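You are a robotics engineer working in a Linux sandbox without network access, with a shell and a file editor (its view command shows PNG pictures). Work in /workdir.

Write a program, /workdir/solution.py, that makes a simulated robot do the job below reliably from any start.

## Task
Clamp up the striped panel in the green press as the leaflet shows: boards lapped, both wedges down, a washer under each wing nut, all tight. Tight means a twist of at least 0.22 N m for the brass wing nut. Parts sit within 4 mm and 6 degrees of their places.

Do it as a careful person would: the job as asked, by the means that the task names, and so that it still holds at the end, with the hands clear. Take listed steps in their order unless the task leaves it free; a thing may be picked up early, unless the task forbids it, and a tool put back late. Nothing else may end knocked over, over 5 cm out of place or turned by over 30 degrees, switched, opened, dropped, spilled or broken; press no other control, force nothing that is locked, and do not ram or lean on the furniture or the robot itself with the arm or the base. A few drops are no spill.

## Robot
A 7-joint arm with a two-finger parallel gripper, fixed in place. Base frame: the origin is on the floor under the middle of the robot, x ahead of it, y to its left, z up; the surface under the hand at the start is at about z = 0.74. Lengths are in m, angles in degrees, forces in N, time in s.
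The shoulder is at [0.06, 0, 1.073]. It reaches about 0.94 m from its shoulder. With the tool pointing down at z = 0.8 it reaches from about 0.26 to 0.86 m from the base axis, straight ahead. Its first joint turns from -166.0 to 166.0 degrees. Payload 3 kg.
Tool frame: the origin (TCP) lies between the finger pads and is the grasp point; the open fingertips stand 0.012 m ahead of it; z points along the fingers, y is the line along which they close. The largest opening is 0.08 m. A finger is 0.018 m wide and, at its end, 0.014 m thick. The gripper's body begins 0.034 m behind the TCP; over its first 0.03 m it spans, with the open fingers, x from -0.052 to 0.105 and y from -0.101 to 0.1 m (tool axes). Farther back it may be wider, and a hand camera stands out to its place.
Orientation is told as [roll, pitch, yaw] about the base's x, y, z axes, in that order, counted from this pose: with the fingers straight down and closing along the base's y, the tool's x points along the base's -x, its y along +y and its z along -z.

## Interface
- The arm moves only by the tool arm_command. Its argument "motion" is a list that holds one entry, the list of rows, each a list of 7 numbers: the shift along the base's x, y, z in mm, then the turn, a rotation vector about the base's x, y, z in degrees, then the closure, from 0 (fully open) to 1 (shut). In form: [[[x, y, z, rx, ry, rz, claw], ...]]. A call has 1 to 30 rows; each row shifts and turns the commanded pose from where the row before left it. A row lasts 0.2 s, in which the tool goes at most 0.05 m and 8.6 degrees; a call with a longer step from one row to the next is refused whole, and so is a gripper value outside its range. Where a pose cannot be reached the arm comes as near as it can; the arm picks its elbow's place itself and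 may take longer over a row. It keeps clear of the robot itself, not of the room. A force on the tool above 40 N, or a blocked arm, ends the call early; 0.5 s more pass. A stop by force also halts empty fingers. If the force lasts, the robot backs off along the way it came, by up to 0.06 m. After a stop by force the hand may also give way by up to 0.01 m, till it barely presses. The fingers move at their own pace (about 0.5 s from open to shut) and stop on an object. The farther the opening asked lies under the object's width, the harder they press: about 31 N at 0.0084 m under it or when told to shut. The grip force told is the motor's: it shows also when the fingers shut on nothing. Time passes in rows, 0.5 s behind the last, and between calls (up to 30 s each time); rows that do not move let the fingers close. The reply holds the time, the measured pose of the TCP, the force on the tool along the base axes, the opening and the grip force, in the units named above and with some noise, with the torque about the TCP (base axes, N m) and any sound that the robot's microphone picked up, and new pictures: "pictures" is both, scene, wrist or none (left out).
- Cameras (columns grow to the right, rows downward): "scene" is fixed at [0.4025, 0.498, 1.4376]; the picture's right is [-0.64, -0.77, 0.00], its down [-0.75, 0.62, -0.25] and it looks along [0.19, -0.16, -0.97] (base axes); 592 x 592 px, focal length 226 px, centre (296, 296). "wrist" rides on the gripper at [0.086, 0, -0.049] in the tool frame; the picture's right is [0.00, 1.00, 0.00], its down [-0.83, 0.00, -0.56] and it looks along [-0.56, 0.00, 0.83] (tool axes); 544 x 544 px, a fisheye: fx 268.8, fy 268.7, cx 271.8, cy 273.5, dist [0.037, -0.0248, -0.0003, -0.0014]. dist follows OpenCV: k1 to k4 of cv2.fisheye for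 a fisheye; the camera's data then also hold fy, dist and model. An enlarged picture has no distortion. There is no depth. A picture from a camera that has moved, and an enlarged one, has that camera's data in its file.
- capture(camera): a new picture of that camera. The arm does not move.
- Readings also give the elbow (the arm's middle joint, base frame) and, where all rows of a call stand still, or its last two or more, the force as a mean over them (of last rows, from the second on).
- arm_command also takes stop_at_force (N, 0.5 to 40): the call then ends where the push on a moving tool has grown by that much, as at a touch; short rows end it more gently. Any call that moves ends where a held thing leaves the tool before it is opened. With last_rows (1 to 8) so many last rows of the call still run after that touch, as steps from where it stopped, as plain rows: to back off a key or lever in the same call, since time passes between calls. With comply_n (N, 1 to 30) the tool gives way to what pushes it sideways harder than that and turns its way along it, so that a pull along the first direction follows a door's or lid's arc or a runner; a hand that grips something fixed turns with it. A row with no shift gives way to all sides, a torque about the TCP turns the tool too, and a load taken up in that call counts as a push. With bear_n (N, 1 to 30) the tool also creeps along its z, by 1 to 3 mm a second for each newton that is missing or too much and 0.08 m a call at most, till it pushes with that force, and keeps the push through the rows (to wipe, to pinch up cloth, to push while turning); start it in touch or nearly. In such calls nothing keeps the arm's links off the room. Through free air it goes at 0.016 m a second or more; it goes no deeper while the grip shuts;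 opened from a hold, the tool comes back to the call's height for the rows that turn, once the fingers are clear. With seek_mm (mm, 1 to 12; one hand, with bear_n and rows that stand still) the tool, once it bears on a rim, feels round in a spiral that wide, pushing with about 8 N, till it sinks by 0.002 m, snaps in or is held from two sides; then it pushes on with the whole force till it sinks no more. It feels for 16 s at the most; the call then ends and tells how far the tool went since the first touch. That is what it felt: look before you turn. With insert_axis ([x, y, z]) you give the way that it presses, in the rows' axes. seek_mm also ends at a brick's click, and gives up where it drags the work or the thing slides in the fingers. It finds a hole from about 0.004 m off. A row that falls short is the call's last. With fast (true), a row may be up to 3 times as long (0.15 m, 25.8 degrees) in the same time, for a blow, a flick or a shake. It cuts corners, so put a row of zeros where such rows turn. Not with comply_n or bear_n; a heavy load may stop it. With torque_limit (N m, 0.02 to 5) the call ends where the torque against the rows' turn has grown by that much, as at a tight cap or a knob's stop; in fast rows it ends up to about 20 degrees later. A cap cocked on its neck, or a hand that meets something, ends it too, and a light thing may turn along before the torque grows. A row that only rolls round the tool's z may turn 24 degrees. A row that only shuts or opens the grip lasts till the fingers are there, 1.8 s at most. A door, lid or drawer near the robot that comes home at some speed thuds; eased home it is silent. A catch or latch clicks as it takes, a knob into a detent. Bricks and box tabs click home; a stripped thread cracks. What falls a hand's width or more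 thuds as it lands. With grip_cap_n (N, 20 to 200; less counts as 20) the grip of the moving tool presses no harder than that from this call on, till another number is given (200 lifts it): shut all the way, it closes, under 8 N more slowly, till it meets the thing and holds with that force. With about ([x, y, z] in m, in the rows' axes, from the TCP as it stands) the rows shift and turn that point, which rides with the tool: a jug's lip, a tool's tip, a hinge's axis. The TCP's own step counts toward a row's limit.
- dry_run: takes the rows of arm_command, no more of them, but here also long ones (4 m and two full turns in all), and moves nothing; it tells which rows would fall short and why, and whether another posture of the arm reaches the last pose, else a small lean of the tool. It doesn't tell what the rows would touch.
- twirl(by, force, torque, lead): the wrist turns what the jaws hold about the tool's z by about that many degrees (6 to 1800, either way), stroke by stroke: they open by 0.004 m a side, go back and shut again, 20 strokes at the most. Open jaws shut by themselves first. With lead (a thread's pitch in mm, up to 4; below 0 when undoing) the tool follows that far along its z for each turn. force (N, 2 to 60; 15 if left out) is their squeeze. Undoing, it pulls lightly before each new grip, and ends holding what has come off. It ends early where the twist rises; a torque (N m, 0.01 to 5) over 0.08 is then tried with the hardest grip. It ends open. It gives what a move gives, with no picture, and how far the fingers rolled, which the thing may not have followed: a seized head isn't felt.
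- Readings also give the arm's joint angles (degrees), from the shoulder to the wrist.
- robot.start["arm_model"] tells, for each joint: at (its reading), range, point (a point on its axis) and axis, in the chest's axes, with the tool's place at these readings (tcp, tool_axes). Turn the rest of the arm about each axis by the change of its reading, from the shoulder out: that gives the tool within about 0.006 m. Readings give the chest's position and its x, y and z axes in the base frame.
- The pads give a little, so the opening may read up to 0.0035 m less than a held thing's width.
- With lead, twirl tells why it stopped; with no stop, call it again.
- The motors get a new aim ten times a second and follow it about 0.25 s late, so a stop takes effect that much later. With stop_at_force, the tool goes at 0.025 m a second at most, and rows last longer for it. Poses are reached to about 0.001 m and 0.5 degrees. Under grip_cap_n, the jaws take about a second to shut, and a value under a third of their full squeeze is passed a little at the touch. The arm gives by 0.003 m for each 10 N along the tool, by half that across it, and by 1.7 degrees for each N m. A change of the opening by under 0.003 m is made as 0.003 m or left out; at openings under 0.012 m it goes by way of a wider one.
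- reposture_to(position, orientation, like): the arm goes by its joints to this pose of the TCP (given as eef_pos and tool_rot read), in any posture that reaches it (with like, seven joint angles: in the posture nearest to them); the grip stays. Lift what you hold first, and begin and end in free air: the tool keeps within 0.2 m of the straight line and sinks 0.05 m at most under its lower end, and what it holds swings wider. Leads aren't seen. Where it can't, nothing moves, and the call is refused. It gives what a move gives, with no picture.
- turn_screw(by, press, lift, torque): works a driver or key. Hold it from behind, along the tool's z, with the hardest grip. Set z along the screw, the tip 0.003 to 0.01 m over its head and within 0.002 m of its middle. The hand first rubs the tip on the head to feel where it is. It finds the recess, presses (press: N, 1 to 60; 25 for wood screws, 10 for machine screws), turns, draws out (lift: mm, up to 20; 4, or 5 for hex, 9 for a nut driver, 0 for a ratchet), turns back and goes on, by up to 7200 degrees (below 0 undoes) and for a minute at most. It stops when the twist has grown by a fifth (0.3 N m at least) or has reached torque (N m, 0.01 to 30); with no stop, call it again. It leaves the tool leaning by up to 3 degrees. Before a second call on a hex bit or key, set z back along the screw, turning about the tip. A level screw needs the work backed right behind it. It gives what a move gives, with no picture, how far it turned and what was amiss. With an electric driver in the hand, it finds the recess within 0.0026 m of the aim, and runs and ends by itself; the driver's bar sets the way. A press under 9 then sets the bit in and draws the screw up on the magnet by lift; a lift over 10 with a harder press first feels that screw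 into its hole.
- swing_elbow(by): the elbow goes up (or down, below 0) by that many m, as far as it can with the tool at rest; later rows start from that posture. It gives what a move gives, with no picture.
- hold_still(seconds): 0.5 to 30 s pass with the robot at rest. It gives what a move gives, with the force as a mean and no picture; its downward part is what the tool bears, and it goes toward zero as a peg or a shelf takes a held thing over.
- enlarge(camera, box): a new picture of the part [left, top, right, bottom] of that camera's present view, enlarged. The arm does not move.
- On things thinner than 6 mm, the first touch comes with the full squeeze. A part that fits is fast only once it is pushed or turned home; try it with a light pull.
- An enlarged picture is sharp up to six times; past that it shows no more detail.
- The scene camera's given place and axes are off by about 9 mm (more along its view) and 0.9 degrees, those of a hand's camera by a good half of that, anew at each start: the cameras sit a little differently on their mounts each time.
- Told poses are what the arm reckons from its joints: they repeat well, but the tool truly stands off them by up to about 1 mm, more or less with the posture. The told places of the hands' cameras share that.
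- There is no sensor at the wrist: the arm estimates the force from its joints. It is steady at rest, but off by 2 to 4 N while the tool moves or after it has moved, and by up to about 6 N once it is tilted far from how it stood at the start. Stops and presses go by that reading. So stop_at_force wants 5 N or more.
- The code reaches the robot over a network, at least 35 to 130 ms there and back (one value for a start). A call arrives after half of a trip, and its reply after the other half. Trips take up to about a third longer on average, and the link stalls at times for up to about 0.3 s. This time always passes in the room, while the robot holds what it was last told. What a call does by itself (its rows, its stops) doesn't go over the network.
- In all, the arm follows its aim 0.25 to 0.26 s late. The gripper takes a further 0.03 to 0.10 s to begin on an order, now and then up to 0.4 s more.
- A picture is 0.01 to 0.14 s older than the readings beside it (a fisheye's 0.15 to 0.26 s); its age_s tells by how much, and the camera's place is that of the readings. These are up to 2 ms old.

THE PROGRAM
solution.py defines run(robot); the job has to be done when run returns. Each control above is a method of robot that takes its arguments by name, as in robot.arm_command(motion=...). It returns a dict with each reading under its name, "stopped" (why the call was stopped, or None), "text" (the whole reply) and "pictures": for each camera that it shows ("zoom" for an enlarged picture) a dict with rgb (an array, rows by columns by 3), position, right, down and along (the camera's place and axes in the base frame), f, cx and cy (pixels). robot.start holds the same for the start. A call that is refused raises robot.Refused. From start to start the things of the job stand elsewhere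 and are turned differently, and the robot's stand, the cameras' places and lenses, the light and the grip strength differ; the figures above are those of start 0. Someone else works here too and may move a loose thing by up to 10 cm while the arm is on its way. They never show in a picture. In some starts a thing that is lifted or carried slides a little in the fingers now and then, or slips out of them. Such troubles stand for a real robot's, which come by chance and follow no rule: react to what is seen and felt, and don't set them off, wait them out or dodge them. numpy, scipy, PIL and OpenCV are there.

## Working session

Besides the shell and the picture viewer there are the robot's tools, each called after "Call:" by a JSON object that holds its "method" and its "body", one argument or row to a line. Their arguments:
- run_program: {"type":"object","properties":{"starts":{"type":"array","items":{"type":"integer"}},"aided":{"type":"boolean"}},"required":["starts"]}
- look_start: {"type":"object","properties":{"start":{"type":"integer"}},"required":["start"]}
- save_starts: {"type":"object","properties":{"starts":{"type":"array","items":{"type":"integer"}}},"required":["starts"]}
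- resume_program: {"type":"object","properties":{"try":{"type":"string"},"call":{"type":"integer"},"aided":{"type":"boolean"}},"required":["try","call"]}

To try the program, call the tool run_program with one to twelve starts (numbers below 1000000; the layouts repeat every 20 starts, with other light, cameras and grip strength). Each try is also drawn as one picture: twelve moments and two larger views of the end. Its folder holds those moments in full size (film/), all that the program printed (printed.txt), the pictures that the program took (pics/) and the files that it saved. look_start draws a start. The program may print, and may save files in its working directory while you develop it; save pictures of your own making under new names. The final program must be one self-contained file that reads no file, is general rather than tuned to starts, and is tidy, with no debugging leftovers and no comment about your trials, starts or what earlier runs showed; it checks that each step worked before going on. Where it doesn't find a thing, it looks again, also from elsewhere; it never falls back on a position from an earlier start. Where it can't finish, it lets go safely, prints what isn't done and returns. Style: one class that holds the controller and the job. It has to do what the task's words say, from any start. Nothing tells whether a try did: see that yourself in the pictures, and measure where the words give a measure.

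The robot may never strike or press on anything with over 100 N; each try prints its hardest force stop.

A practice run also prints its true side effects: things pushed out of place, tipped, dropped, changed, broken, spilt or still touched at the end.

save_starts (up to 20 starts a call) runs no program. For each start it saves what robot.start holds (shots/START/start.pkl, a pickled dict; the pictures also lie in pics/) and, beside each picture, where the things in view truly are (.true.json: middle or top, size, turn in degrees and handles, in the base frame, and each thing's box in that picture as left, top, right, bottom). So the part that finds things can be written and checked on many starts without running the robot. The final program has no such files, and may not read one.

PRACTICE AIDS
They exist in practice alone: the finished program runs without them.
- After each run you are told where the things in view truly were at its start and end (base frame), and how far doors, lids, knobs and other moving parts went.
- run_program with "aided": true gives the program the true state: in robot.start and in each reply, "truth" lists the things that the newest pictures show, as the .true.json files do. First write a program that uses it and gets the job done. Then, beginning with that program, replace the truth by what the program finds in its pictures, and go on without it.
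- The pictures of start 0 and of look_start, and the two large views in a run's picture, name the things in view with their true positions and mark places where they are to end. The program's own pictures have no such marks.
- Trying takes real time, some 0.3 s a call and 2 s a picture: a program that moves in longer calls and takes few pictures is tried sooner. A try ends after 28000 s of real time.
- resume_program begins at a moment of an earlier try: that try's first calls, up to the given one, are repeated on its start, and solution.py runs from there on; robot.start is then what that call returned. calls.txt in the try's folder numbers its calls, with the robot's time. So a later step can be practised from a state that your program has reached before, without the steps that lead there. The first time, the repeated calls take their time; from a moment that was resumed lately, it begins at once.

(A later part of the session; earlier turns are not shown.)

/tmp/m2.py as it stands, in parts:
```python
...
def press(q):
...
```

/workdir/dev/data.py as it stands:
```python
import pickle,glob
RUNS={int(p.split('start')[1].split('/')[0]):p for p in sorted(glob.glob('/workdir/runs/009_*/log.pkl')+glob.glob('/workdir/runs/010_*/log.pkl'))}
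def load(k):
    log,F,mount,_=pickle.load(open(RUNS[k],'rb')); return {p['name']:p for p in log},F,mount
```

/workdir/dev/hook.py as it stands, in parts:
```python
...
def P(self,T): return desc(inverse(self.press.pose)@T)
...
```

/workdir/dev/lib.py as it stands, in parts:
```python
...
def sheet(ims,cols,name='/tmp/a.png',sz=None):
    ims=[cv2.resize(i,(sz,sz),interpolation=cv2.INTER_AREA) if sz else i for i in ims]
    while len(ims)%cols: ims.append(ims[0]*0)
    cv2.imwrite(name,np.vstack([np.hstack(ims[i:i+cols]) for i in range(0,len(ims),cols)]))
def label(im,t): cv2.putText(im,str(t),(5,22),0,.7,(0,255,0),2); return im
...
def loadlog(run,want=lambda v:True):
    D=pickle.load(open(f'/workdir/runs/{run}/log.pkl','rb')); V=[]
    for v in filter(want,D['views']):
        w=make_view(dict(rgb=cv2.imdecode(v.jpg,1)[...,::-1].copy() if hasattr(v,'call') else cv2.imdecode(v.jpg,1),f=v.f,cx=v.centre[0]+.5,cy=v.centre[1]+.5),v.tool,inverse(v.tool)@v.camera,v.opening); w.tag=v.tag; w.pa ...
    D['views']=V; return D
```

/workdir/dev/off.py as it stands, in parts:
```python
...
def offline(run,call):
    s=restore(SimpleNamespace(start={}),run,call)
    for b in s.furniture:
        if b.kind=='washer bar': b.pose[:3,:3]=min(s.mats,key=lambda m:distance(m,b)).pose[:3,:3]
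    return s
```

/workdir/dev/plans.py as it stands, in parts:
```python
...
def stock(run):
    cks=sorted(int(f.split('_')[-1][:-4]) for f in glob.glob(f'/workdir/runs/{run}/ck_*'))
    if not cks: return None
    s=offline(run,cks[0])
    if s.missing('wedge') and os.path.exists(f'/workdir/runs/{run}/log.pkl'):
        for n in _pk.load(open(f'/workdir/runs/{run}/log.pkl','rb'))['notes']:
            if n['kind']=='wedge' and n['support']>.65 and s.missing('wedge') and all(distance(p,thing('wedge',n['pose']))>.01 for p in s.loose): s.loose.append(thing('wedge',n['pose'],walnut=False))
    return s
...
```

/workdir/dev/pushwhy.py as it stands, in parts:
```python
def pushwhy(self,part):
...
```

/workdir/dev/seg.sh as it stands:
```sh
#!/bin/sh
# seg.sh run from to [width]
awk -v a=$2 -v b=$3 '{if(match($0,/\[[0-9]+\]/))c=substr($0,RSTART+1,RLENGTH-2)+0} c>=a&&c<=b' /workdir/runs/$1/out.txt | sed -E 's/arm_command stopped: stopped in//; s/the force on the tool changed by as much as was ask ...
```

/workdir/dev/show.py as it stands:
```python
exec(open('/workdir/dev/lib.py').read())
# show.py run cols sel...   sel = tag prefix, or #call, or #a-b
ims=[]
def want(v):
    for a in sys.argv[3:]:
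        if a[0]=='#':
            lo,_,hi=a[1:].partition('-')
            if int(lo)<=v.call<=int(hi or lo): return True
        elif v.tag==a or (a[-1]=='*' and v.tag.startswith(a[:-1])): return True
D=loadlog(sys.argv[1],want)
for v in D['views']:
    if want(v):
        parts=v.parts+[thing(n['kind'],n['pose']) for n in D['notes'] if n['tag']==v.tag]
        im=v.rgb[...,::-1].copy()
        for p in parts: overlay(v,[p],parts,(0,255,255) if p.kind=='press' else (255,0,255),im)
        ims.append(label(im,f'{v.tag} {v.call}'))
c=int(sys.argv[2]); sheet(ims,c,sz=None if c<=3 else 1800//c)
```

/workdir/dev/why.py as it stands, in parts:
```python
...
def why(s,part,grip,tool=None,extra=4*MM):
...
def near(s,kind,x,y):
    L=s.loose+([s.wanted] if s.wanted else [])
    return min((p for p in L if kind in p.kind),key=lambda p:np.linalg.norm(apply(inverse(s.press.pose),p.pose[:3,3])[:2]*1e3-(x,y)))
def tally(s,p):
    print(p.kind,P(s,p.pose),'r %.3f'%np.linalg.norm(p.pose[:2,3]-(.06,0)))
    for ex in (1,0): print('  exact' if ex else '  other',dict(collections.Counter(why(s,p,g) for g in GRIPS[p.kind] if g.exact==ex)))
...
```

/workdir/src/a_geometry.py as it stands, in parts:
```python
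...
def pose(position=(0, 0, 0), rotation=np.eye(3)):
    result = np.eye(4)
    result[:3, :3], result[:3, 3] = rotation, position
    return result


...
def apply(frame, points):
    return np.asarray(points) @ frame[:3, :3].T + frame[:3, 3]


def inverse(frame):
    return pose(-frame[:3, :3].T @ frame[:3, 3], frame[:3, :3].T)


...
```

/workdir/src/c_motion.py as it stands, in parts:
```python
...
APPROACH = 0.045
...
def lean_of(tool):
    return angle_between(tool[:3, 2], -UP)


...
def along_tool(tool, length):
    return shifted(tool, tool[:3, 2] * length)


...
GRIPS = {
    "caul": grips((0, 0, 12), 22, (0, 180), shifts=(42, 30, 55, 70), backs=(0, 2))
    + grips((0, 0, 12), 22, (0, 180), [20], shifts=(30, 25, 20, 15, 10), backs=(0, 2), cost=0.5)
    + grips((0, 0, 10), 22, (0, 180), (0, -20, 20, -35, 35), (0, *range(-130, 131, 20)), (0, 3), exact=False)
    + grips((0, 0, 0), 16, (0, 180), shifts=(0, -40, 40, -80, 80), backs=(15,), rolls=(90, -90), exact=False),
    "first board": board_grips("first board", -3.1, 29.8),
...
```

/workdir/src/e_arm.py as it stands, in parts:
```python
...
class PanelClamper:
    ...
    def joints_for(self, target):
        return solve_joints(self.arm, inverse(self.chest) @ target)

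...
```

```bash
cd /workdir; sh dev/seg.sh 043_start146 860 1900 150 | grep -v "press moved\|nut gap\|stroke\|torque\|in hand\|insert\|touch" | head -70;  grep -n " nut " runs/043_start146/out.txt | head -8 | cut -c1-150
```

```text
 [864] placed washer [-131.3 55.82 48.28] [0.1 0.1 15. ] sup 0.68 
== call 864 t=1283 cpu=126 real=3211 washer
 plan washer [353.4 32.65 -9.93] [0.1 0.3 97.3] grip [0. 0. 10.8] [180. 0. 165.] slack 5.0 drop 2.0 risk 2.2 cost 2.6 to [-132. -56. 48.4] [0. 0. 105.
 [867] again [0.42 -0.22 -0.02] rot 0.1 sup 0.77
 [889] placed washer [-131.35 -56.91 48.31] [-0.1 0.2 105. ] sup 0.77 
== call 889 t=1315 cpu=128 real=3306 washer
 plan nut [280.02 -200.19 -8.23] [123.5 0.5 -17.3] none
 plan nut [434.34 -78.15 -5.68] [-0. -0.2 -174.6] grip [0. 0. 10.5] [180. 0. 180.] slack 3.2 drop 0.0 risk 0.1 cost 0.4 to [132. 56. 63.1] [0. 0. -135
 [892] again [0.04 -0.22 -0.01] rot 0.6 sup 0.71
== call 914 t=1346 cpu=129 real=3413 nut
== call 968 t=1429 cpu=131 real=3902 nut
 plan nut [280.82 -199.52 -8.23] [123.5 0.5 -17.1] none
 plan nut [430.99 -37.68 -5.55] [-0.1 -0.1 -174.5] grip [0. 0. 10.5] [180. 0. 157.5] slack 5.0 drop 0.0 risk 0.0 cost 0.1 to [132. -56. 63.1] [0. 0. -
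 [973] again [-0.13 -0.47 -0.03] rot 0.2 sup 0.81
== call 995 t=1464 cpu=132 real=4012 nut
== call 1054 t=1562 cpu=134 real=4540 nut
 plan nut [280.53 -199.25 -8.23] [123.5 0.5 -17.2] none
 plan nut [442.79 -173.71 -5.76] [-0.1 -0. 105.6] grip [0. 0. 10.5] [180. 0. 157.5] slack 5.0 drop 0.0 risk 0.0 cost 0.0 to [-132. 56. 63.1] [0. 0. -9
 [1057] again [-0.35 0.02 0.15] rot 0.1 sup 0.74
== call 1079 t=1596 cpu=135 real=4661 nut
== call 1140 t=1688 cpu=138 real=5100 nut
 plan nut [281.14 -198.58 -8.23] [123.5 0.5 -17.1] none
 plan nut [281.14 -198.58 -8.23] [123.5 0.5 -17.1] none
 push nut [281.14 -198.58 -8.23] [123.5 0.5 -17.1] none
A try with the nut failed: there is no way to take the nut.
[1165] nut37 nut [367.41 -213.84 -7.46] [89.1 6. 179.7] sup 0.19 REJECTED
[1171] nut38 nut [421.05 222.38 -8.48] [89.9 -17.2 -137.5] sup 0.15 REJECTED
[1177] nut39 nut [464.64 243.53 2.75] [97.1 -88.4 -154.1] sup 0.18 REJECTED
[1183] nut40 nut [-388.74 -213.99 -13.25] [89.9 -8.4 0.1] sup 0.16 REJECTED
[1189] nut41 nut [140.6 -213.1 -14.93] [95.9 1.6 -179.8] sup 0.38 REJECTED
[1195] nut42 nut [522.9 254.04 -10.9 ] [-51.2 0.8 10. ] sup 0.15 REJECTED
[1201] strays nut 22
[1207] nut43 nut [211.97 -224.63 -4.47] [-111.4 -48.2 -163.9] sup 0.17 REJECTED
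[1213] nut44 nut [199.6 -228.23 -14.39] [115.4 5.4 2.4] sup 0.21 REJECTED
[1219] nut45 nut [347.55 -225.38 -10.66] [92.2 10.5 0.4] sup 0.16 REJECTED
[1241] nut46 nut [247.89 -211.52 -1.7 ] [121.3 4. 2.3] sup 0.16 REJECTED
[1247] nut47 nut [407.44 274.91 -6.32] [-89.5 -47. -82.9] sup 0.16 REJECTED
[1253] nut48 nut [108.04 -225.54 -13.57] [-92.1 -26.6 -179.2] sup 0.17 REJECTED
[1259] nut49 nut [-571.22 -213.71 0.64] [-145.8 -51. -131.1] sup 0.14 REJECTED
[1265] nut50 nut [77.83 -225.65 -7.48] [106.4 -14.2 -4.6] sup 0.11 REJECTED
[1271] nut51 nut [508.48 291.63 -23.99] [49.8 0.1 147. ] sup 0.15 REJECTED
[1299] nut52 nut [246.11 -223.22 -4.05] [-85.1 -42.6 176.8] sup 0.18 REJECTED
[1305] nut53 nut [312.38 -212.82 -13.15] [-95.2 -7.6 0.7] sup 0.12 REJECTED
[1312] nut54 nut [-240.3 -214.02 -12.51] [-89.2 -29.2 179.5] sup 0.26 REJECTED
[1318] nut55 nut [-154.95 -214.61 -10.12] [89.7 3.1 179.9] sup 0.25 REJECTED
[1324] nut56 nut [307.03 -213.28 -3.86] [94.6 9.9 0.7] sup 0.20 REJECTED
[1330] nut57 nut [246.64 -211.32 -15.21] [20.8 0.3 0. ] sup 0.14 REJECTED
[1336] strays nut 24
[1342] nut58 nut [411.5 88.93 9.59] [92.8 -13.5 -175.1] sup 0.14 REJECTED
[1348] nut59 nut [418.47 -0.14 2.63] [105.1 -38.2 -3.9] sup 0.17 REJECTED
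[1354] nut60 nut [411.02 77.88 5.96] [105.7 -6. 3.9] sup 0.13 REJECTED
[1360] strays nut 20
[1366] nut61 nut [91.8 8.59 18.55] [113.6 0.4 -8.1] sup 0.14 REJECTED
[1372] nut62 nut [75.25 -34.03 38.07] [118.7 1.5 -91.1] sup 0.03 REJECTED
[1378] nut63 nut [98.63 20.05 20.93] [60.2 -41.7 -164.2] sup 0.36 REJECTED
[1384] strays nut 23
[1390] nut64 nut [-455.58 -20.1 -14.69] [68.6 -5.8 -87.8] sup 0.13 REJECTED
[1396] nut65 nut [-454.03 6.94 -4.12] [80.4 -69.6 -81.1] sup 0.07 REJECTED
[1402] nut66 nut [-467.17 73.72 -5.12] [113.1 6.1 -5.4] sup 0.03 REJECTED
[1436] nut67 nut [-222.37 -225.8 -13.8 ] [-87.6 -15.9 179.4] sup 0.19 REJECTED
[1442] nut68 nut [433.65 -214.17 -6.55] [85.4 10.2 178.9] sup 0.20 REJECTED
[1448] nut69 nut [380.64 -213.4 -9.27] [92.9 -16.3 -0.8] sup 0.21 REJECTED
[1455] nut70 nut [-52.97 -213.34 -15.78] [86.6 4.3 -0.2] sup 0.19 REJECTED
[1461] nut71 nut [410.68 233.33 -5.02] [102.5 -29.5 93.4] sup 0.13 REJECTED
[1468] nut72 nut [-190.01 -214.26 -11.37] [90.2 -23.7 180. ] sup 0.24 REJECTED
[1474] strays nut 24
[1480] nut73 nut [427.02 80.54 -2.12] [71.8 -2.1 -173.8] sup 0.18 REJECTED
[1486] nut74 nut [428.89 -0.21 -8.92] [93.6 -14.8 4.6] sup 0.14 REJECTED
[1492] nut75 nut [421.84 39.59 6.01] [75.9 -14.2 -170.9] sup 0.16 REJECTED
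[1498] strays nut 28
17:[119] nut14 nut  [426.31 -37.51  -5.9 ] [ -0.1   0.1 176.1] sup 0.83  cpu 0.8 
18:[125] nut15 nut  [424.02 -77.11  -5.76] [ -0.2   0.1 176.2] sup 0.83  cpu 0.8 
19:[131] nut16 nut  [ 417.8  -172.66   -5.74] [ -0.1   0.2 -83.1] sup 0.84  cpu 0.8 
20:[138] nut17 nut  [-206.39 -124.35    0.81] [  29.1  -50.9 -146.7] sup 0.21  cpu 4.5 REJECTED
21:[144] nut18 nut  [-192.37  -63.52   -0.22] [148.6 -41.1  43. ] sup 0.13  cpu 4.7 REJECTED
22:[150] nut19 nut  [ 279.85 -199.99   -8.23] [123.5   0.5 -17.2] sup 0.74  cpu 1.2 
218:[802] nut34 nut  [434.64 -78.25  -5.68] [  -0.    -0.2 -174.7] sup 0.85  cpu 0.8 
219:[808] nut35 nut  [430.9  -38.8   -5.55] [  -0.1   -0.1 -174.7] sup 0.83  cpu 0.8 
```

```bash
cd /workdir; cat dev/why.py dev/plans.py dev/pushwhy.py dev/cross.py | cut -c1-260; sed -n '/^def arm_frames/,$p' src/a_geometry.py
```

```text
exec(open('/workdir/dev/off.py').read())
import collections
def why(s,part,grip,tool=None,extra=4*MM):
    tool=part.pose@grip.pose if tool is None else tool
    lean=angle_between(tool[:3,2],-UP)
    if lean>60: return 'lean'
    for h in hand_parts(tool,grip.width+extra,'body'):
        if lowest(h)<BENCH_Z+.0005: return h.kind+'/bench'
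        for o in s.obstacles(without=part):
            if gap_between(h,o,.006)<.0005: return h.kind+'/'+o.kind
    if not s.reaches(tool): return 'reach' if s.joints_for(tool) is None else 'reach2'
    return 'ok'
def near(s,kind,x,y):
    L=s.loose+([s.wanted] if s.wanted else [])
    return min((p for p in L if kind in p.kind),key=lambda p:np.linalg.norm(apply(inverse(s.press.pose),p.pose[:3,3])[:2]*1e3-(x,y)))
def tally(s,p):
    print(p.kind,P(s,p.pose),'r %.3f'%np.linalg.norm(p.pose[:2,3]-(.06,0)))
    for ex in (1,0): print('  exact' if ex else '  other',dict(collections.Counter(why(s,p,g) for g in GRIPS[p.kind] if g.exact==ex)))
def last(run): return max(int(f.split('_')[-1][:-4]) for f in glob.glob(f'/workdir/runs/{run}/ck_*'))
def before(run,call): return offline(run,max(c for c in (int(f.split('_')[-1][:-4]) for f in glob.glob(f'/workdir/runs/{run}/ck_*')) if c<=call))
def loadviews(run,want):
    D=_pk.load(open(f'/workdir/runs/{run}/log.pkl','rb')); V=[]
    for v in filter(want,D['views']):
        w=make_view(dict(rgb=cv2.imdecode(v.jpg,1)[...,::-1].copy(),f=v.f,cx=v.centre[0]+.5,cy=v.centre[1]+.5),v.tool,inverse(v.tool)@v.camera,v.opening); w.tag=v.tag; w.parts=[thing(*p) for p in v.parts]; w.call=v.call; V.append(w)
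    return V
exec(open('/workdir/dev/why.py').read())
import io,contextlib,os
def orders(): return [order('caul',0,y,8.3) for y in(56,-56)]+[order(k,-82.5+30.3*i,0,23.3,(0,),9,w) for i,(k,w) in enumerate(PANEL)]+[order('wedge',97.4,y,30,most_drop=8) for y in(22,-22)]+[order('caul',0,y,38.3) for y in(56,-56)]+[order('washer',x,y,48.4,ran
def stock(run):
    cks=sorted(int(f.split('_')[-1][:-4]) for f in glob.glob(f'/workdir/runs/{run}/ck_*'))
    if not cks: return None
    s=offline(run,cks[0])
    if s.missing('wedge') and os.path.exists(f'/workdir/runs/{run}/log.pkl'):
        for n in _pk.load(open(f'/workdir/runs/{run}/log.pkl','rb'))['notes']:
            if n['kind']=='wedge' and n['support']>.65 and s.missing('wedge') and all(distance(p,thing('wedge',n['pose']))>.01 for p in s.loose): s.loose.append(thing('wedge',n['pose'],walnut=False))
    return s
def play(s,upto=99,start=0):
    out=[]; T=['']; last=[None]
    def pick(q): last[0]=q
    def aside(q):
        p=q.part; T[0]+=f'[c{q.cost:.0f} r{q.risk:.1f} l{lean_of(p.pose@q.grip.pose):.0f} t{angle_between(q.goal[:3,2],UP):.0f} d{q.drop*1e3:.0f}]'; p.pose=settled(p.kind,q.goal,MAT_Z).pose; s.loose.remove(p); s.loose.append(p)
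    def push(q): T[0]+=f'[push {(s.press.pose[:2,:2].T@(q.goal-q.part.pose)[:2,3]*1e3).round()}]'; q.part.pose=q.goal
    s.pick,s.lay_aside,s.push,s.lift_elbow=pick,aside,push,lambda:0
    s.parts_for=lambda o:[p for p in s.loose if (p.kind,p.walnut)==(o.kind,o.walnut)]
    for o in orders()[start:upto]:
        T[0]=o.kind[0]
        try:
            with contextlib.redirect_stdout(io.StringIO()): s.fetch(o)
        except Mishap as m: out.append(T[0]+':'+str(m)[:14].upper()); continue
        q=last[0]; p=q.part; out.append(T[0]+(f'{q.drop*1e3:.0f}' if q.drop>.0005 else '')+(f'r{q.risk:.1f}' if q.risk>1.5 else ''))
        s.loose.remove(p); p.pose=s.press.pose@shifted(o.seats[0],UP*{'wedge':-.0035,'nut':-.007}.get(o.kind,0)); s.count_in(p)
    return ' '.join(out)
if len(sys.argv)>1:
  for g in sys.argv[1:]:
    for r in sorted(glob.glob(f'/workdir/runs/{g}')):
        r=os.path.basename(r); s=stock(r); t0=time.time()
        if s: print(r[-2:],play(s),'%.0fs'%(time.time()-t0),flush=True)
def pushwhy(self,part):
    obstacles, middle = self.obstacles(without=part), part.pose[:3, 3]
    top = apply(part.pose, part.shape.points)[:, 2].max()
    levels = [level for level in (BENCH_Z, MAT_Z, lowest(part)) if level < top - 3.5 * MM]; print(levels,top)
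    leans = spins(unit(np.cross(middle, UP)), (0, 15, 35) if np.hypot(*middle[:2]) > 0.6 else (0, -20))
    if gap_between(part, self.press, 0.05) < 0.05:
        leans += spins(self.press.pose[:3, 1] * np.sign(apply(inverse(self.press.pose), middle)[0]), (28, 45))
    for length, angle in product((0.02, 0.05, 0.07,.1), self.facing+np.arange(0,360,90)):
        way = turn(UP, angle)[:, 0]; w=(self.press.pose[:3,:3].T@way*length*1e3)[:2].round()
        moved = [thing(part.kind, shifted(part.pose, way * length * share)) for share in (0.3, 0.6, 1)]
        goal = settled(part.kind, moved[-1].pose, height_under(middle + way * length, self.mats + self.fixed))
        if any(gap_between(*pair) < -1.5 * MM for pair in product([*moved, goal], obstacles)): continue
        C=collections.Counter()
        for lean, level, twist in product(leans, levels, (90, -90, 0, 180)):
            start = behind(part, way, lean @ tool_axes(heading(way) + twist), level)
            r=[why(self,part,SimpleNamespace(width=0),shifted(start, way * step),0) for step in np.linspace(0, length + 4 * MM, 4)]
            C[next((x for x in r if x!='ok'),'ok')]+=1
        print(w,dict(C),any(self.pick_option(part, goal.pose, grip) for grip in GRIPS[part.kind]))
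import sys; A=sys.argv[1:]; sys.argv=sys.argv[:1]
exec(open('/workdir/dev/plans.py').read())
from multiprocessing import Pool
L={}
for r in sorted(glob.glob('/workdir/runs/0[23][0-9]_*')):
    r=os.path.basename(r)
    if r[:3] in('028','029','030','031','032','034','037','038','039','040'):
        try: s=stock(r)
        except Exception: continue
        if s and len(s.loose)==20 and not s.placed and len(s.mats)==2: L[int(r[9:])%20]=r
def fresh(k):
    s=stock(L[k])
    for a,v in dict(failed_picks=[],false_patches=[]).items(): setattr(s,a,v)
    if not any(f.kind=='wall lamp' for f in s.furniture): s.furniture.append(thing('wall lamp',s.bench))
    return s
def one(ij):
    i,j=ij; s,o=fresh(i),fresh(j); C=o.bench@inverse(s.bench)
    for p in s.loose+s.furniture+[s.press]: p.pose=C@p.pose
    s.bench,s.chest,s.arm=o.bench,o.chest,o.arm
    return i,j,play(s)
if __name__=='__main__':
  if not A:
    for k in sorted(L):
        s=fresh(k); sh=apply(s.chest,s.arm['point'][0]); R=collections.defaultdict(list)
        for p in s.loose: R[family_of(p.kind)].append(np.linalg.norm(p.pose[:2,3]-sh[:2]))
        print(k,L[k],(apply(inverse(s.bench),sh)*1e3).round(),' '.join('%s %.2f-%.2f'%(n,min(R[n]),max(R[n])) for n in FAMILIES))
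  else:
    g=np.random.default_rng(int(A[1])); pairs=[(i,j) for i in L for j in L]; g.shuffle(pairs)
    with Pool(2) as pool:
        for i,j,r in pool.imap(one,[eval(a) for a in A[2:]] or pairs[:int(A[0])]):
            if ':' in r or A[2:]: print(i,j,r if A[2:] else [w[0]+w[w.index(':'):] for w in r.split() if ':' in w],flush=True)
def arm_frames(model, joints):
    """The joints' points and axes, and the tool's pose, in the chest's axes."""
    frame, points, axes = np.eye(4), [], []
    for point, axis, change in zip(model["point"], model["axis"], joints - model["at"]):
        points.append(apply(frame, point))
        axes.append(frame[:3, :3] @ axis)
        rotation = cv2.Rodrigues(axis * np.radians(change))[0]
        frame = frame @ pose(point - rotation @ point, rotation)
    return np.array(points), np.array(axes), frame @ model["tool"]


def solve_joints(model, target):
    """The elbow-up joint angles that give a tool pose in the chest's axes, or None."""
    low, high = model["range"].T
    azimuth = heading(target[:3, 3] - model["point"][0])
    upright = rotation_between(target[:3, 2], -UP) @ target[:3, :3]
    roll = wrapped(azimuth - heading(-upright[:, 0]) - (low[6] + high[6]) / 2) + (low[6] + high[6]) / 2
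    joints = np.array([azimuth, 15, 0, 115, 0, 50, roll], float)
    ease = np.array([1, 1, 0.15, 1, 1, 1, 1])
    for _ in range(40):
        points, axes, tool = arm_frames(model, joints)
        spin = cv2.Rodrigues(target[:3, :3] @ tool[:3, :3].T)[0].ravel()
        error = np.r_[target[:3, 3] - tool[:3, 3], 0.3 * spin]
        if np.linalg.norm(error) < 0.3 * MM:
            return joints
        jacobian = np.c_[np.cross(axes, tool[:3, 3] - points), 0.3 * axes].T * ease
        step = np.degrees(ease * (jacobian.T @ np.linalg.solve(
            jacobian @ jacobian.T + 1e-4 * np.eye(6), error)))
        joints = np.clip(joints + step * min(1, 25 / np.abs(step).max()), low + 2, high - 2)
    return None
```

```bash
cd /workdir; nproc; cat > /tmp/t1.py <<'E'
import sys; sys.argv=sys.argv[:1]
exec(open('/workdir/dev/plans.py').read()); exec(open('/workdir/dev/pushwhy.py').read())
s=offline('043_start146',1140); p=near(s,'nut',281,-198)
print('base pos',p.pose[:3,3], 'shoulder in press',apply(inverse(s.press.pose),apply(s.chest,s.arm['point'][0]))*1e3, 'chest',s.chest[:3,3])
print(s.arm['range'])
tally(s,p); pushwhy(s,p)
for g in GRIPS['nut']:
    w=why(s,p,g)
    if w in('reach','reach2','ok'):
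        t=p.pose@g.pose; print(w,'%.0f'%lean_of(t),P(s,t),s.joints_for(t),s.joints_for(along_tool(t,-APPROACH)))
for r in sorted(glob.glob('/workdir/runs/0[234]*')):
    r=os.path.basename(r)
    if int(r[9:])%20==6 and glob.glob(f'/workdir/runs/{r}/ck*'):
        o=stock(r); print(r,apply(inverse(o.press.pose),apply(o.chest,o.arm['point'][0]))*1e3,[P(o,q.pose) for q in o.loose if q.kind=='nut' and q.pose[2,2]<.9])
E
python3 /tmp/t1.py | awk 'NR<25 || NR%12==0 || /start/' | cut -c1-220; python3 dev/show.py 043_start146 3 nut19 '#1141-1160'
```

```text
2
base pos [ 0.25 -0.18  0.75] shoulder in press [ 130.91 -411.72  313.4 ] chest [-0.   -0.    1.07]
[[-164.  164.]
 [ -99.   99.]
 [-164.  164.]
 [   6.  174.]
 [-164.  164.]
 [ -33.  179.]
 [-209.  119.]]
nut [ 281.14 -198.58   -8.23] [123.5   0.5 -17.1] r 0.261
  exact {'lean': 12}
  other {'lean': 2068, 'finger/bench': 518, 'finger/mat': 208}
[0.74, 0.748, np.float64(0.7401165699381249)] 0.7621453297336725
[  0. -50.] {'finger/mat': 16, 'reach': 5, 'ok': 3} True
[  0. -70.] {'finger/mat': 16, 'reach': 5, 'ok': 3} True
[   0. -100.] {'finger/mat': 16, 'reach': 8} True
028_start26 [ 128.47 -412.05  314.22] ['[ 279.05 -199.99   -8.32] [123.6   0.7 -17.1]']
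030_start46 [ 128.97 -412.62  313.03] ['[ 279.65 -200.05   -8.42] [123.5   0.2 -17.3]']
032_start26 [ 128.37 -412.06  314.29] ['[ 278.95 -200.08   -8.19] [123.5   0.3 -17.2]']Traceback (most recent call last):
  File "/tmp/t1.py", line 14, in <module>
    o=stock(r); print(r,apply(inverse(o.press.pose),apply(o.chest,o.arm['point'][0]))*1e3,[P(o,q.pose) for q in o.loose if q.kind=='nut' and q.pose[2,2]<.9])
                                      ^^^^^^^^^^^^
AttributeError: 'NoneType' object has no attribute 'pose'
```

View /tmp/a.png

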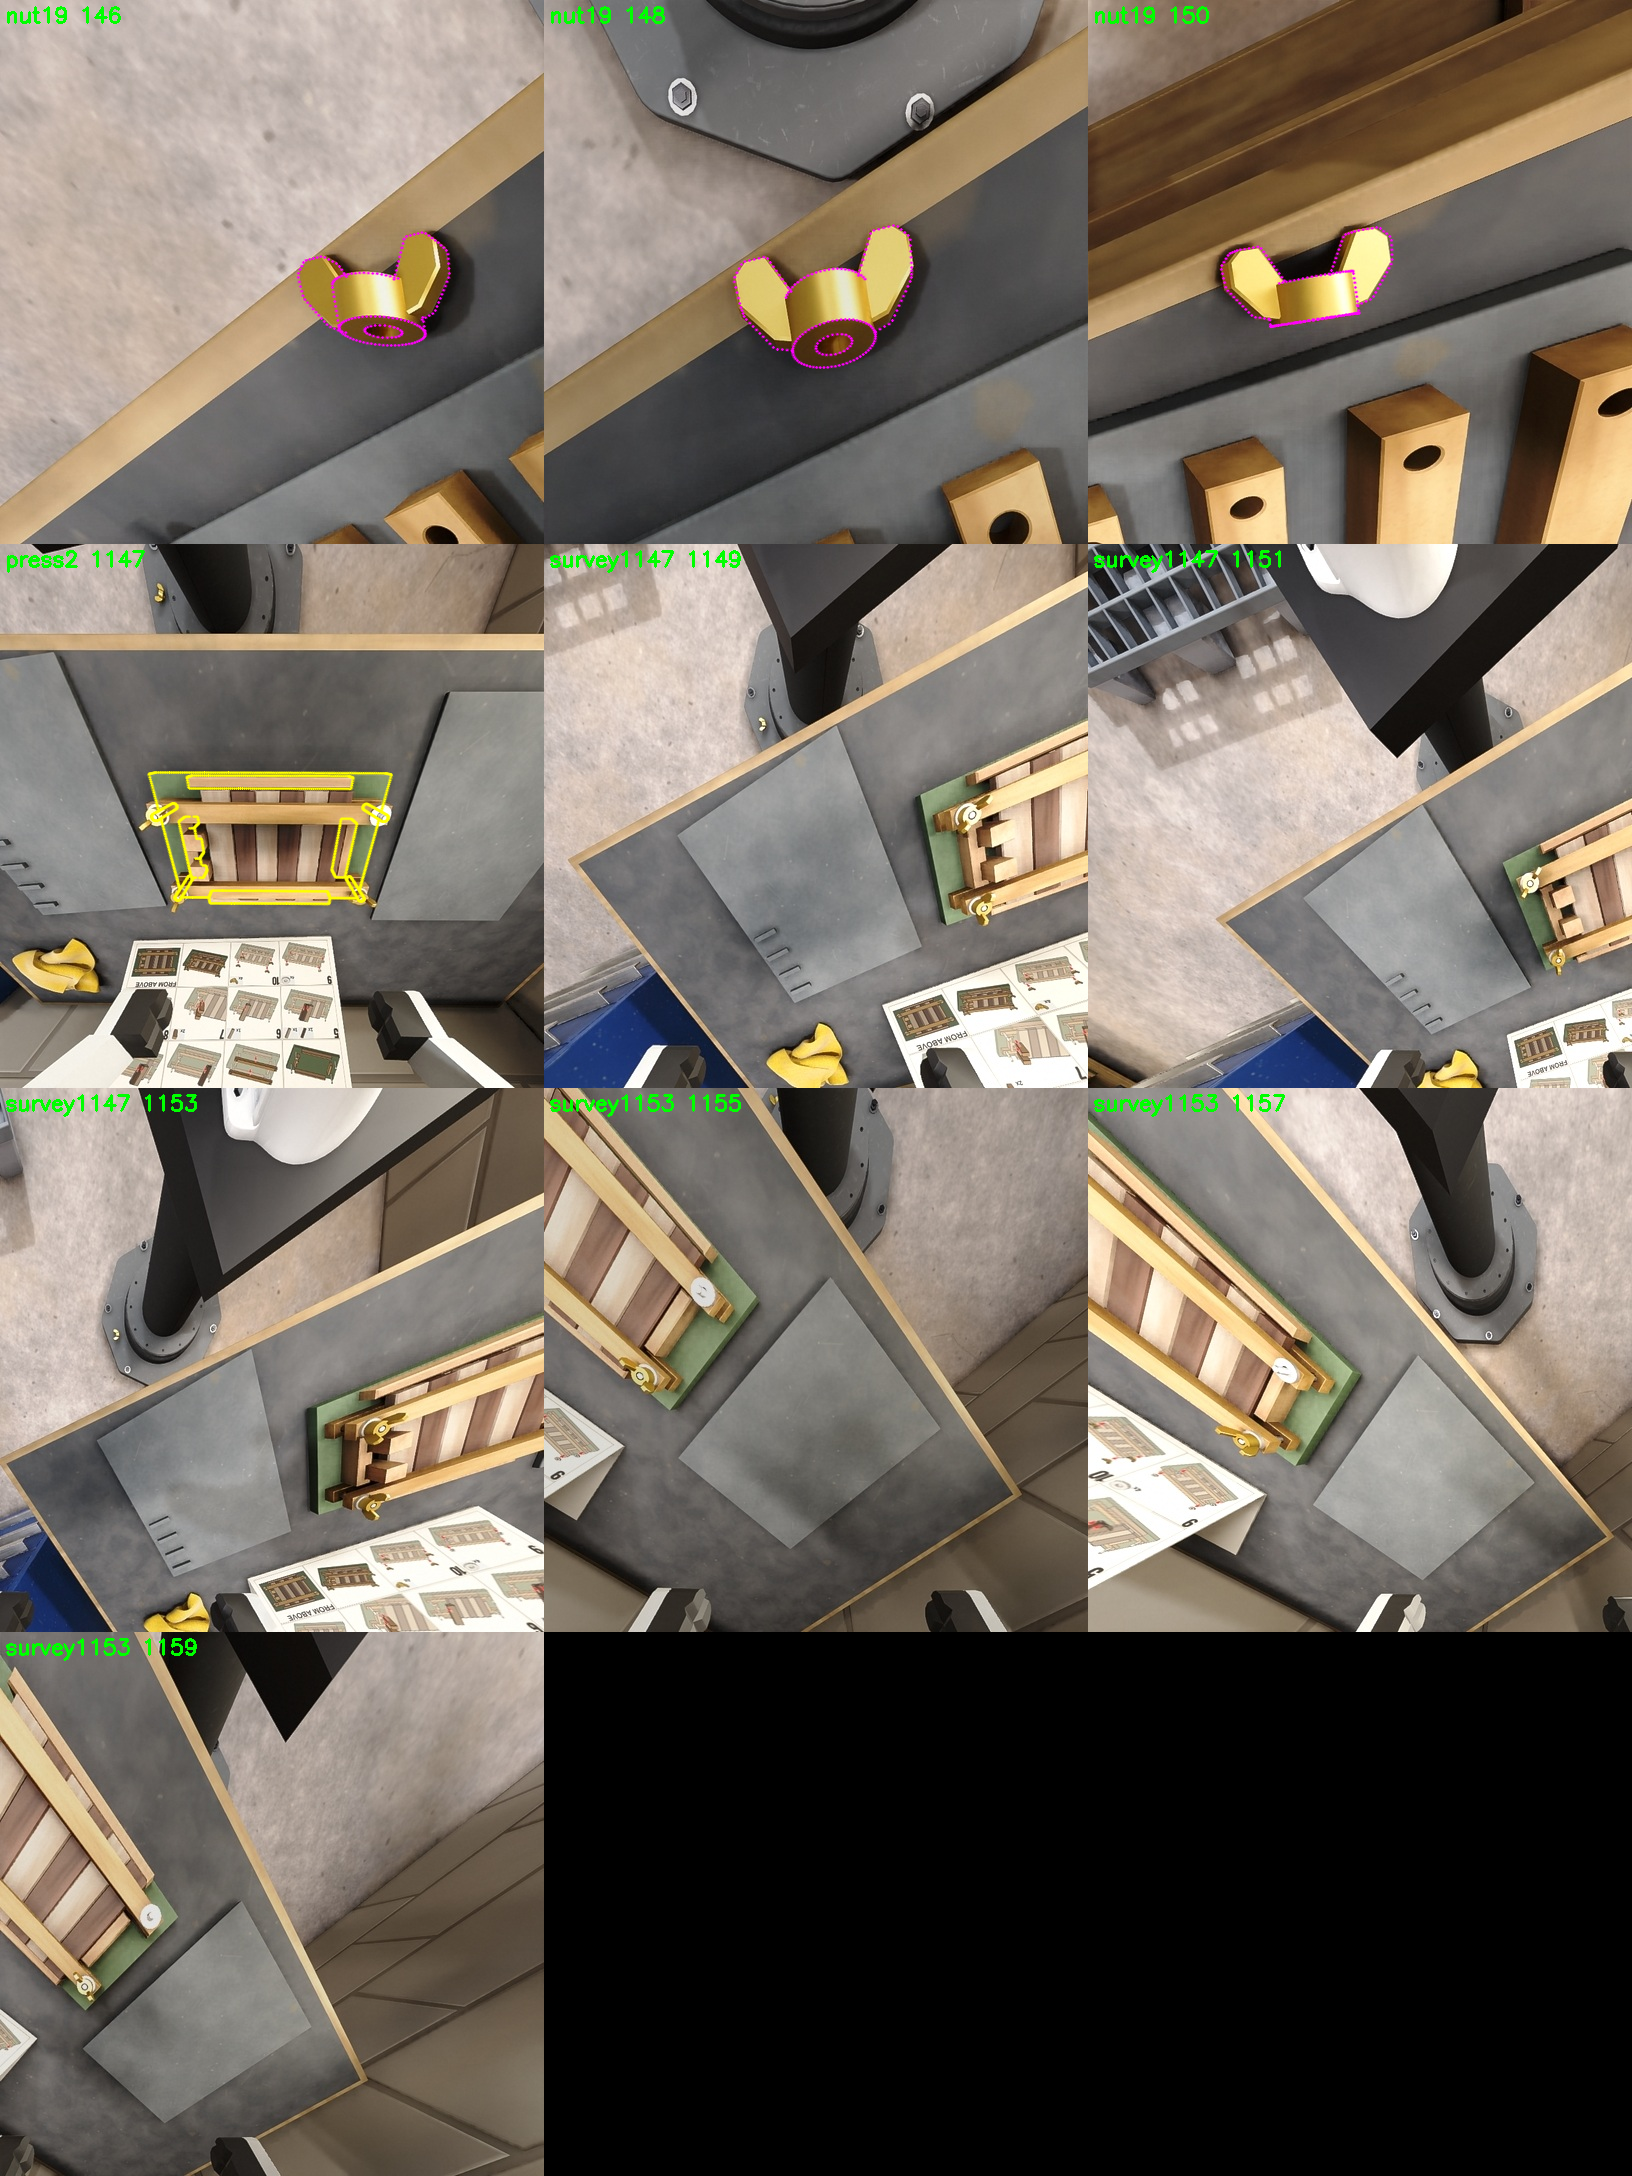

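```bash
cd /workdir; sh dev/seg.sh 043_start146 630 830 170 | grep -v "press moved\|nut gap\|stroke\|torque\|in hand\|insert" | head -50; cat > /tmp/t2.py <<'E'
exec(open('/workdir/dev/lib.py').read())
D=loadlog('043_start146',lambda v:v.tag.startswith('survey') and 600<v.call<1150)
V=D['views'][::6]
sheet([label(v.rgb[...,::-1].copy(),v.call) for v in V],3)
E
python3 /tmp/t2.py
```

```text
 [633] placed caul [0.39 -55.99 38.68] [0. 0. 179.9] sup 0.89 
== call 633 t=944 cpu=100 real=2451 caul
 plan washer [428.65 1.97 -1.61] [0.1 0.3 96.1] grip [0. 0. 10.8] [180. 0. -60.] slack 5.0 drop 2.5 risk 0.6 cost 1.1 to [132. 56. 48.4] [0. 0. -30.]
 [636] again [-0.16 0.53 -0.05] rot 0.2 sup 0.90
 [641] row 1: the held thing left the tool; the commanded pose is [0.4329, -0.3497, 0.7887] [-1.1, -0.2, -1.1] [-0.15, -0.21, -0.24] 0.0
A try with the washer failed: the arm was stopped on its way: stopped in row 1: the held thing left the tool; the commanded pose is now the measured one.
[668] washer28 washer [430.2 1.23 -1.74] [0.1 0.3 97.8] sup 0.92 
 plan washer [431.79 41.52 -1.67] [0.2 0.2 96.9] grip [0. 0. 10.8] [180. 0. 120.] slack 5.0 drop 2.5 risk 0.7 cost 1.2 to [132. 56. 48.4] [0. 0. 150.]
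 [671] again [0.22 -0.3 -0.15] rot 0.2 sup 0.81
 [676] row 7: the held thing left the tool; the commanded pose is [0.4943, -0.2353, 0.8649] [-1.2, -2.0, 1.8] [0.05, -0.09, -0.29] 0.0
 [676] extra: {'heard': 'thud'}
A try with the washer failed: the arm was stopped on its way: stopped in row 7: the held thing left the tool; the commanded pose is now the measured one.
[699] washer29 washer [361.76 45.04 -9.95] [0.1 0.3 97.2] sup 0.92 
 plan washer [434.23 80.62 -1.74] [0.2 0.1 97. ] grip [0. 0. 10.8] [180. 0. 120.] slack 5.0 drop 2.5 risk 0.7 cost 1.2 to [132. 56. 48.4] [0. 0. 150.]
 [702] again [0.17 -0.49 -0.15] rot 0.2 sup 0.78
 [706] row 4: the held thing left the tool; the commanded pose is [0.5113, -0.3654, 0.7839] [1.1, -1.1, 0.2] [-0.07, 0.21, -0.19] 0.0
A try with the washer failed: the washer did not come up.
[729] washer30 washer [433.94 81.35 -1.56] [0.1 0.3 96.3] sup 0.91 
 plan washer [436.79 120.33 -1.9 ] [0.2 0.2 97.4] grip [0. 0. 10.8] [180. 0. 120.] slack 5.0 drop 2.5 risk 0.9 cost 1.4 to [132. 56. 48.4] [0. 0. 150.]
 plan washer [430.31 1.41 -1.74] [0.1 0.3 97.8] grip [0. 0. 10.8] [180. 0. 120.] slack 5.0 drop 2.5 risk 0.7 cost 1.2 to [132. 56. 48.4] [0. 0. 150.]
 [734] again [0.37 -0.56 -0.06] rot 0.2 sup 0.76
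 [737] extra: {'heard': 'thud'}
 [756] placed washer [131.72 55.65 48.36] [-0.1 -0.1 150. ] sup 0.83 
== call 756 t=1130 cpu=114 real=2858 washer
 plan washer [436.39 120.04 -1.9 ] [0.2 0.2 97.4] grip [0. 0. 10.8] [180. 0. -60.] slack 5.0 drop 2.0 risk 0.9 cost 1.3 to [132. -56. 48.4] [0. 0. -30.]
 plan washer [361.5 45.08 -9.95] [0.1 0.3 97.3] grip [0. 0. 10.8] [180. 0. 150.] slack 5.0 drop 2.0 risk 2.2 cost 2.6 to [132. -56. 48.4] [0. 0. 120.]
 plan washer [433.56 81.06 -1.56] [0.1 0.3 96.3] grip [0. 0. 10.8] [180. 0. -60.] slack 5.0 drop 2.0 risk 0.5 cost 0.9 to [132. -56. 48.4] [0. 0. -30.]
A try with the washer failed: the washer is no longer where it was.
[784] washer31 washer [419.66 79.53 -1.71] [0.1 0.2 97.4] sup 0.91 
[790] washer32 washer [417.69 119.11 -1.65] [0.3 0.3 98.3] sup 0.92 
[796] washer33 washer [353.97 32.4 -9.93] [0.1 0.3 97.3] sup 0.93 
[802] nut34 nut [434.64 -78.25 -5.68] [-0. -0.2 -174.7] sup 0.85 
[808] nut35 nut [430.9 -38.8 -5.55] [-0.1 -0.1 -174.7] sup 0.83 
[814] nut36 nut [442.5 -175.07 -5.76] [-0.1 -0. 105.5] sup 0.84 
 plan washer [419.66 79.53 -1.71] [0.1 0.2 97.4] grip [0. 0. 10.8] [180. 0. -45.] slack 5.0 drop 2.0 risk 0.7 cost 1.1 to [132. -56. 48.4] [0. 0. -45.]
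 [819] again [-0.4 0.35 -0.09] rot 0.2 sup 0.87
```

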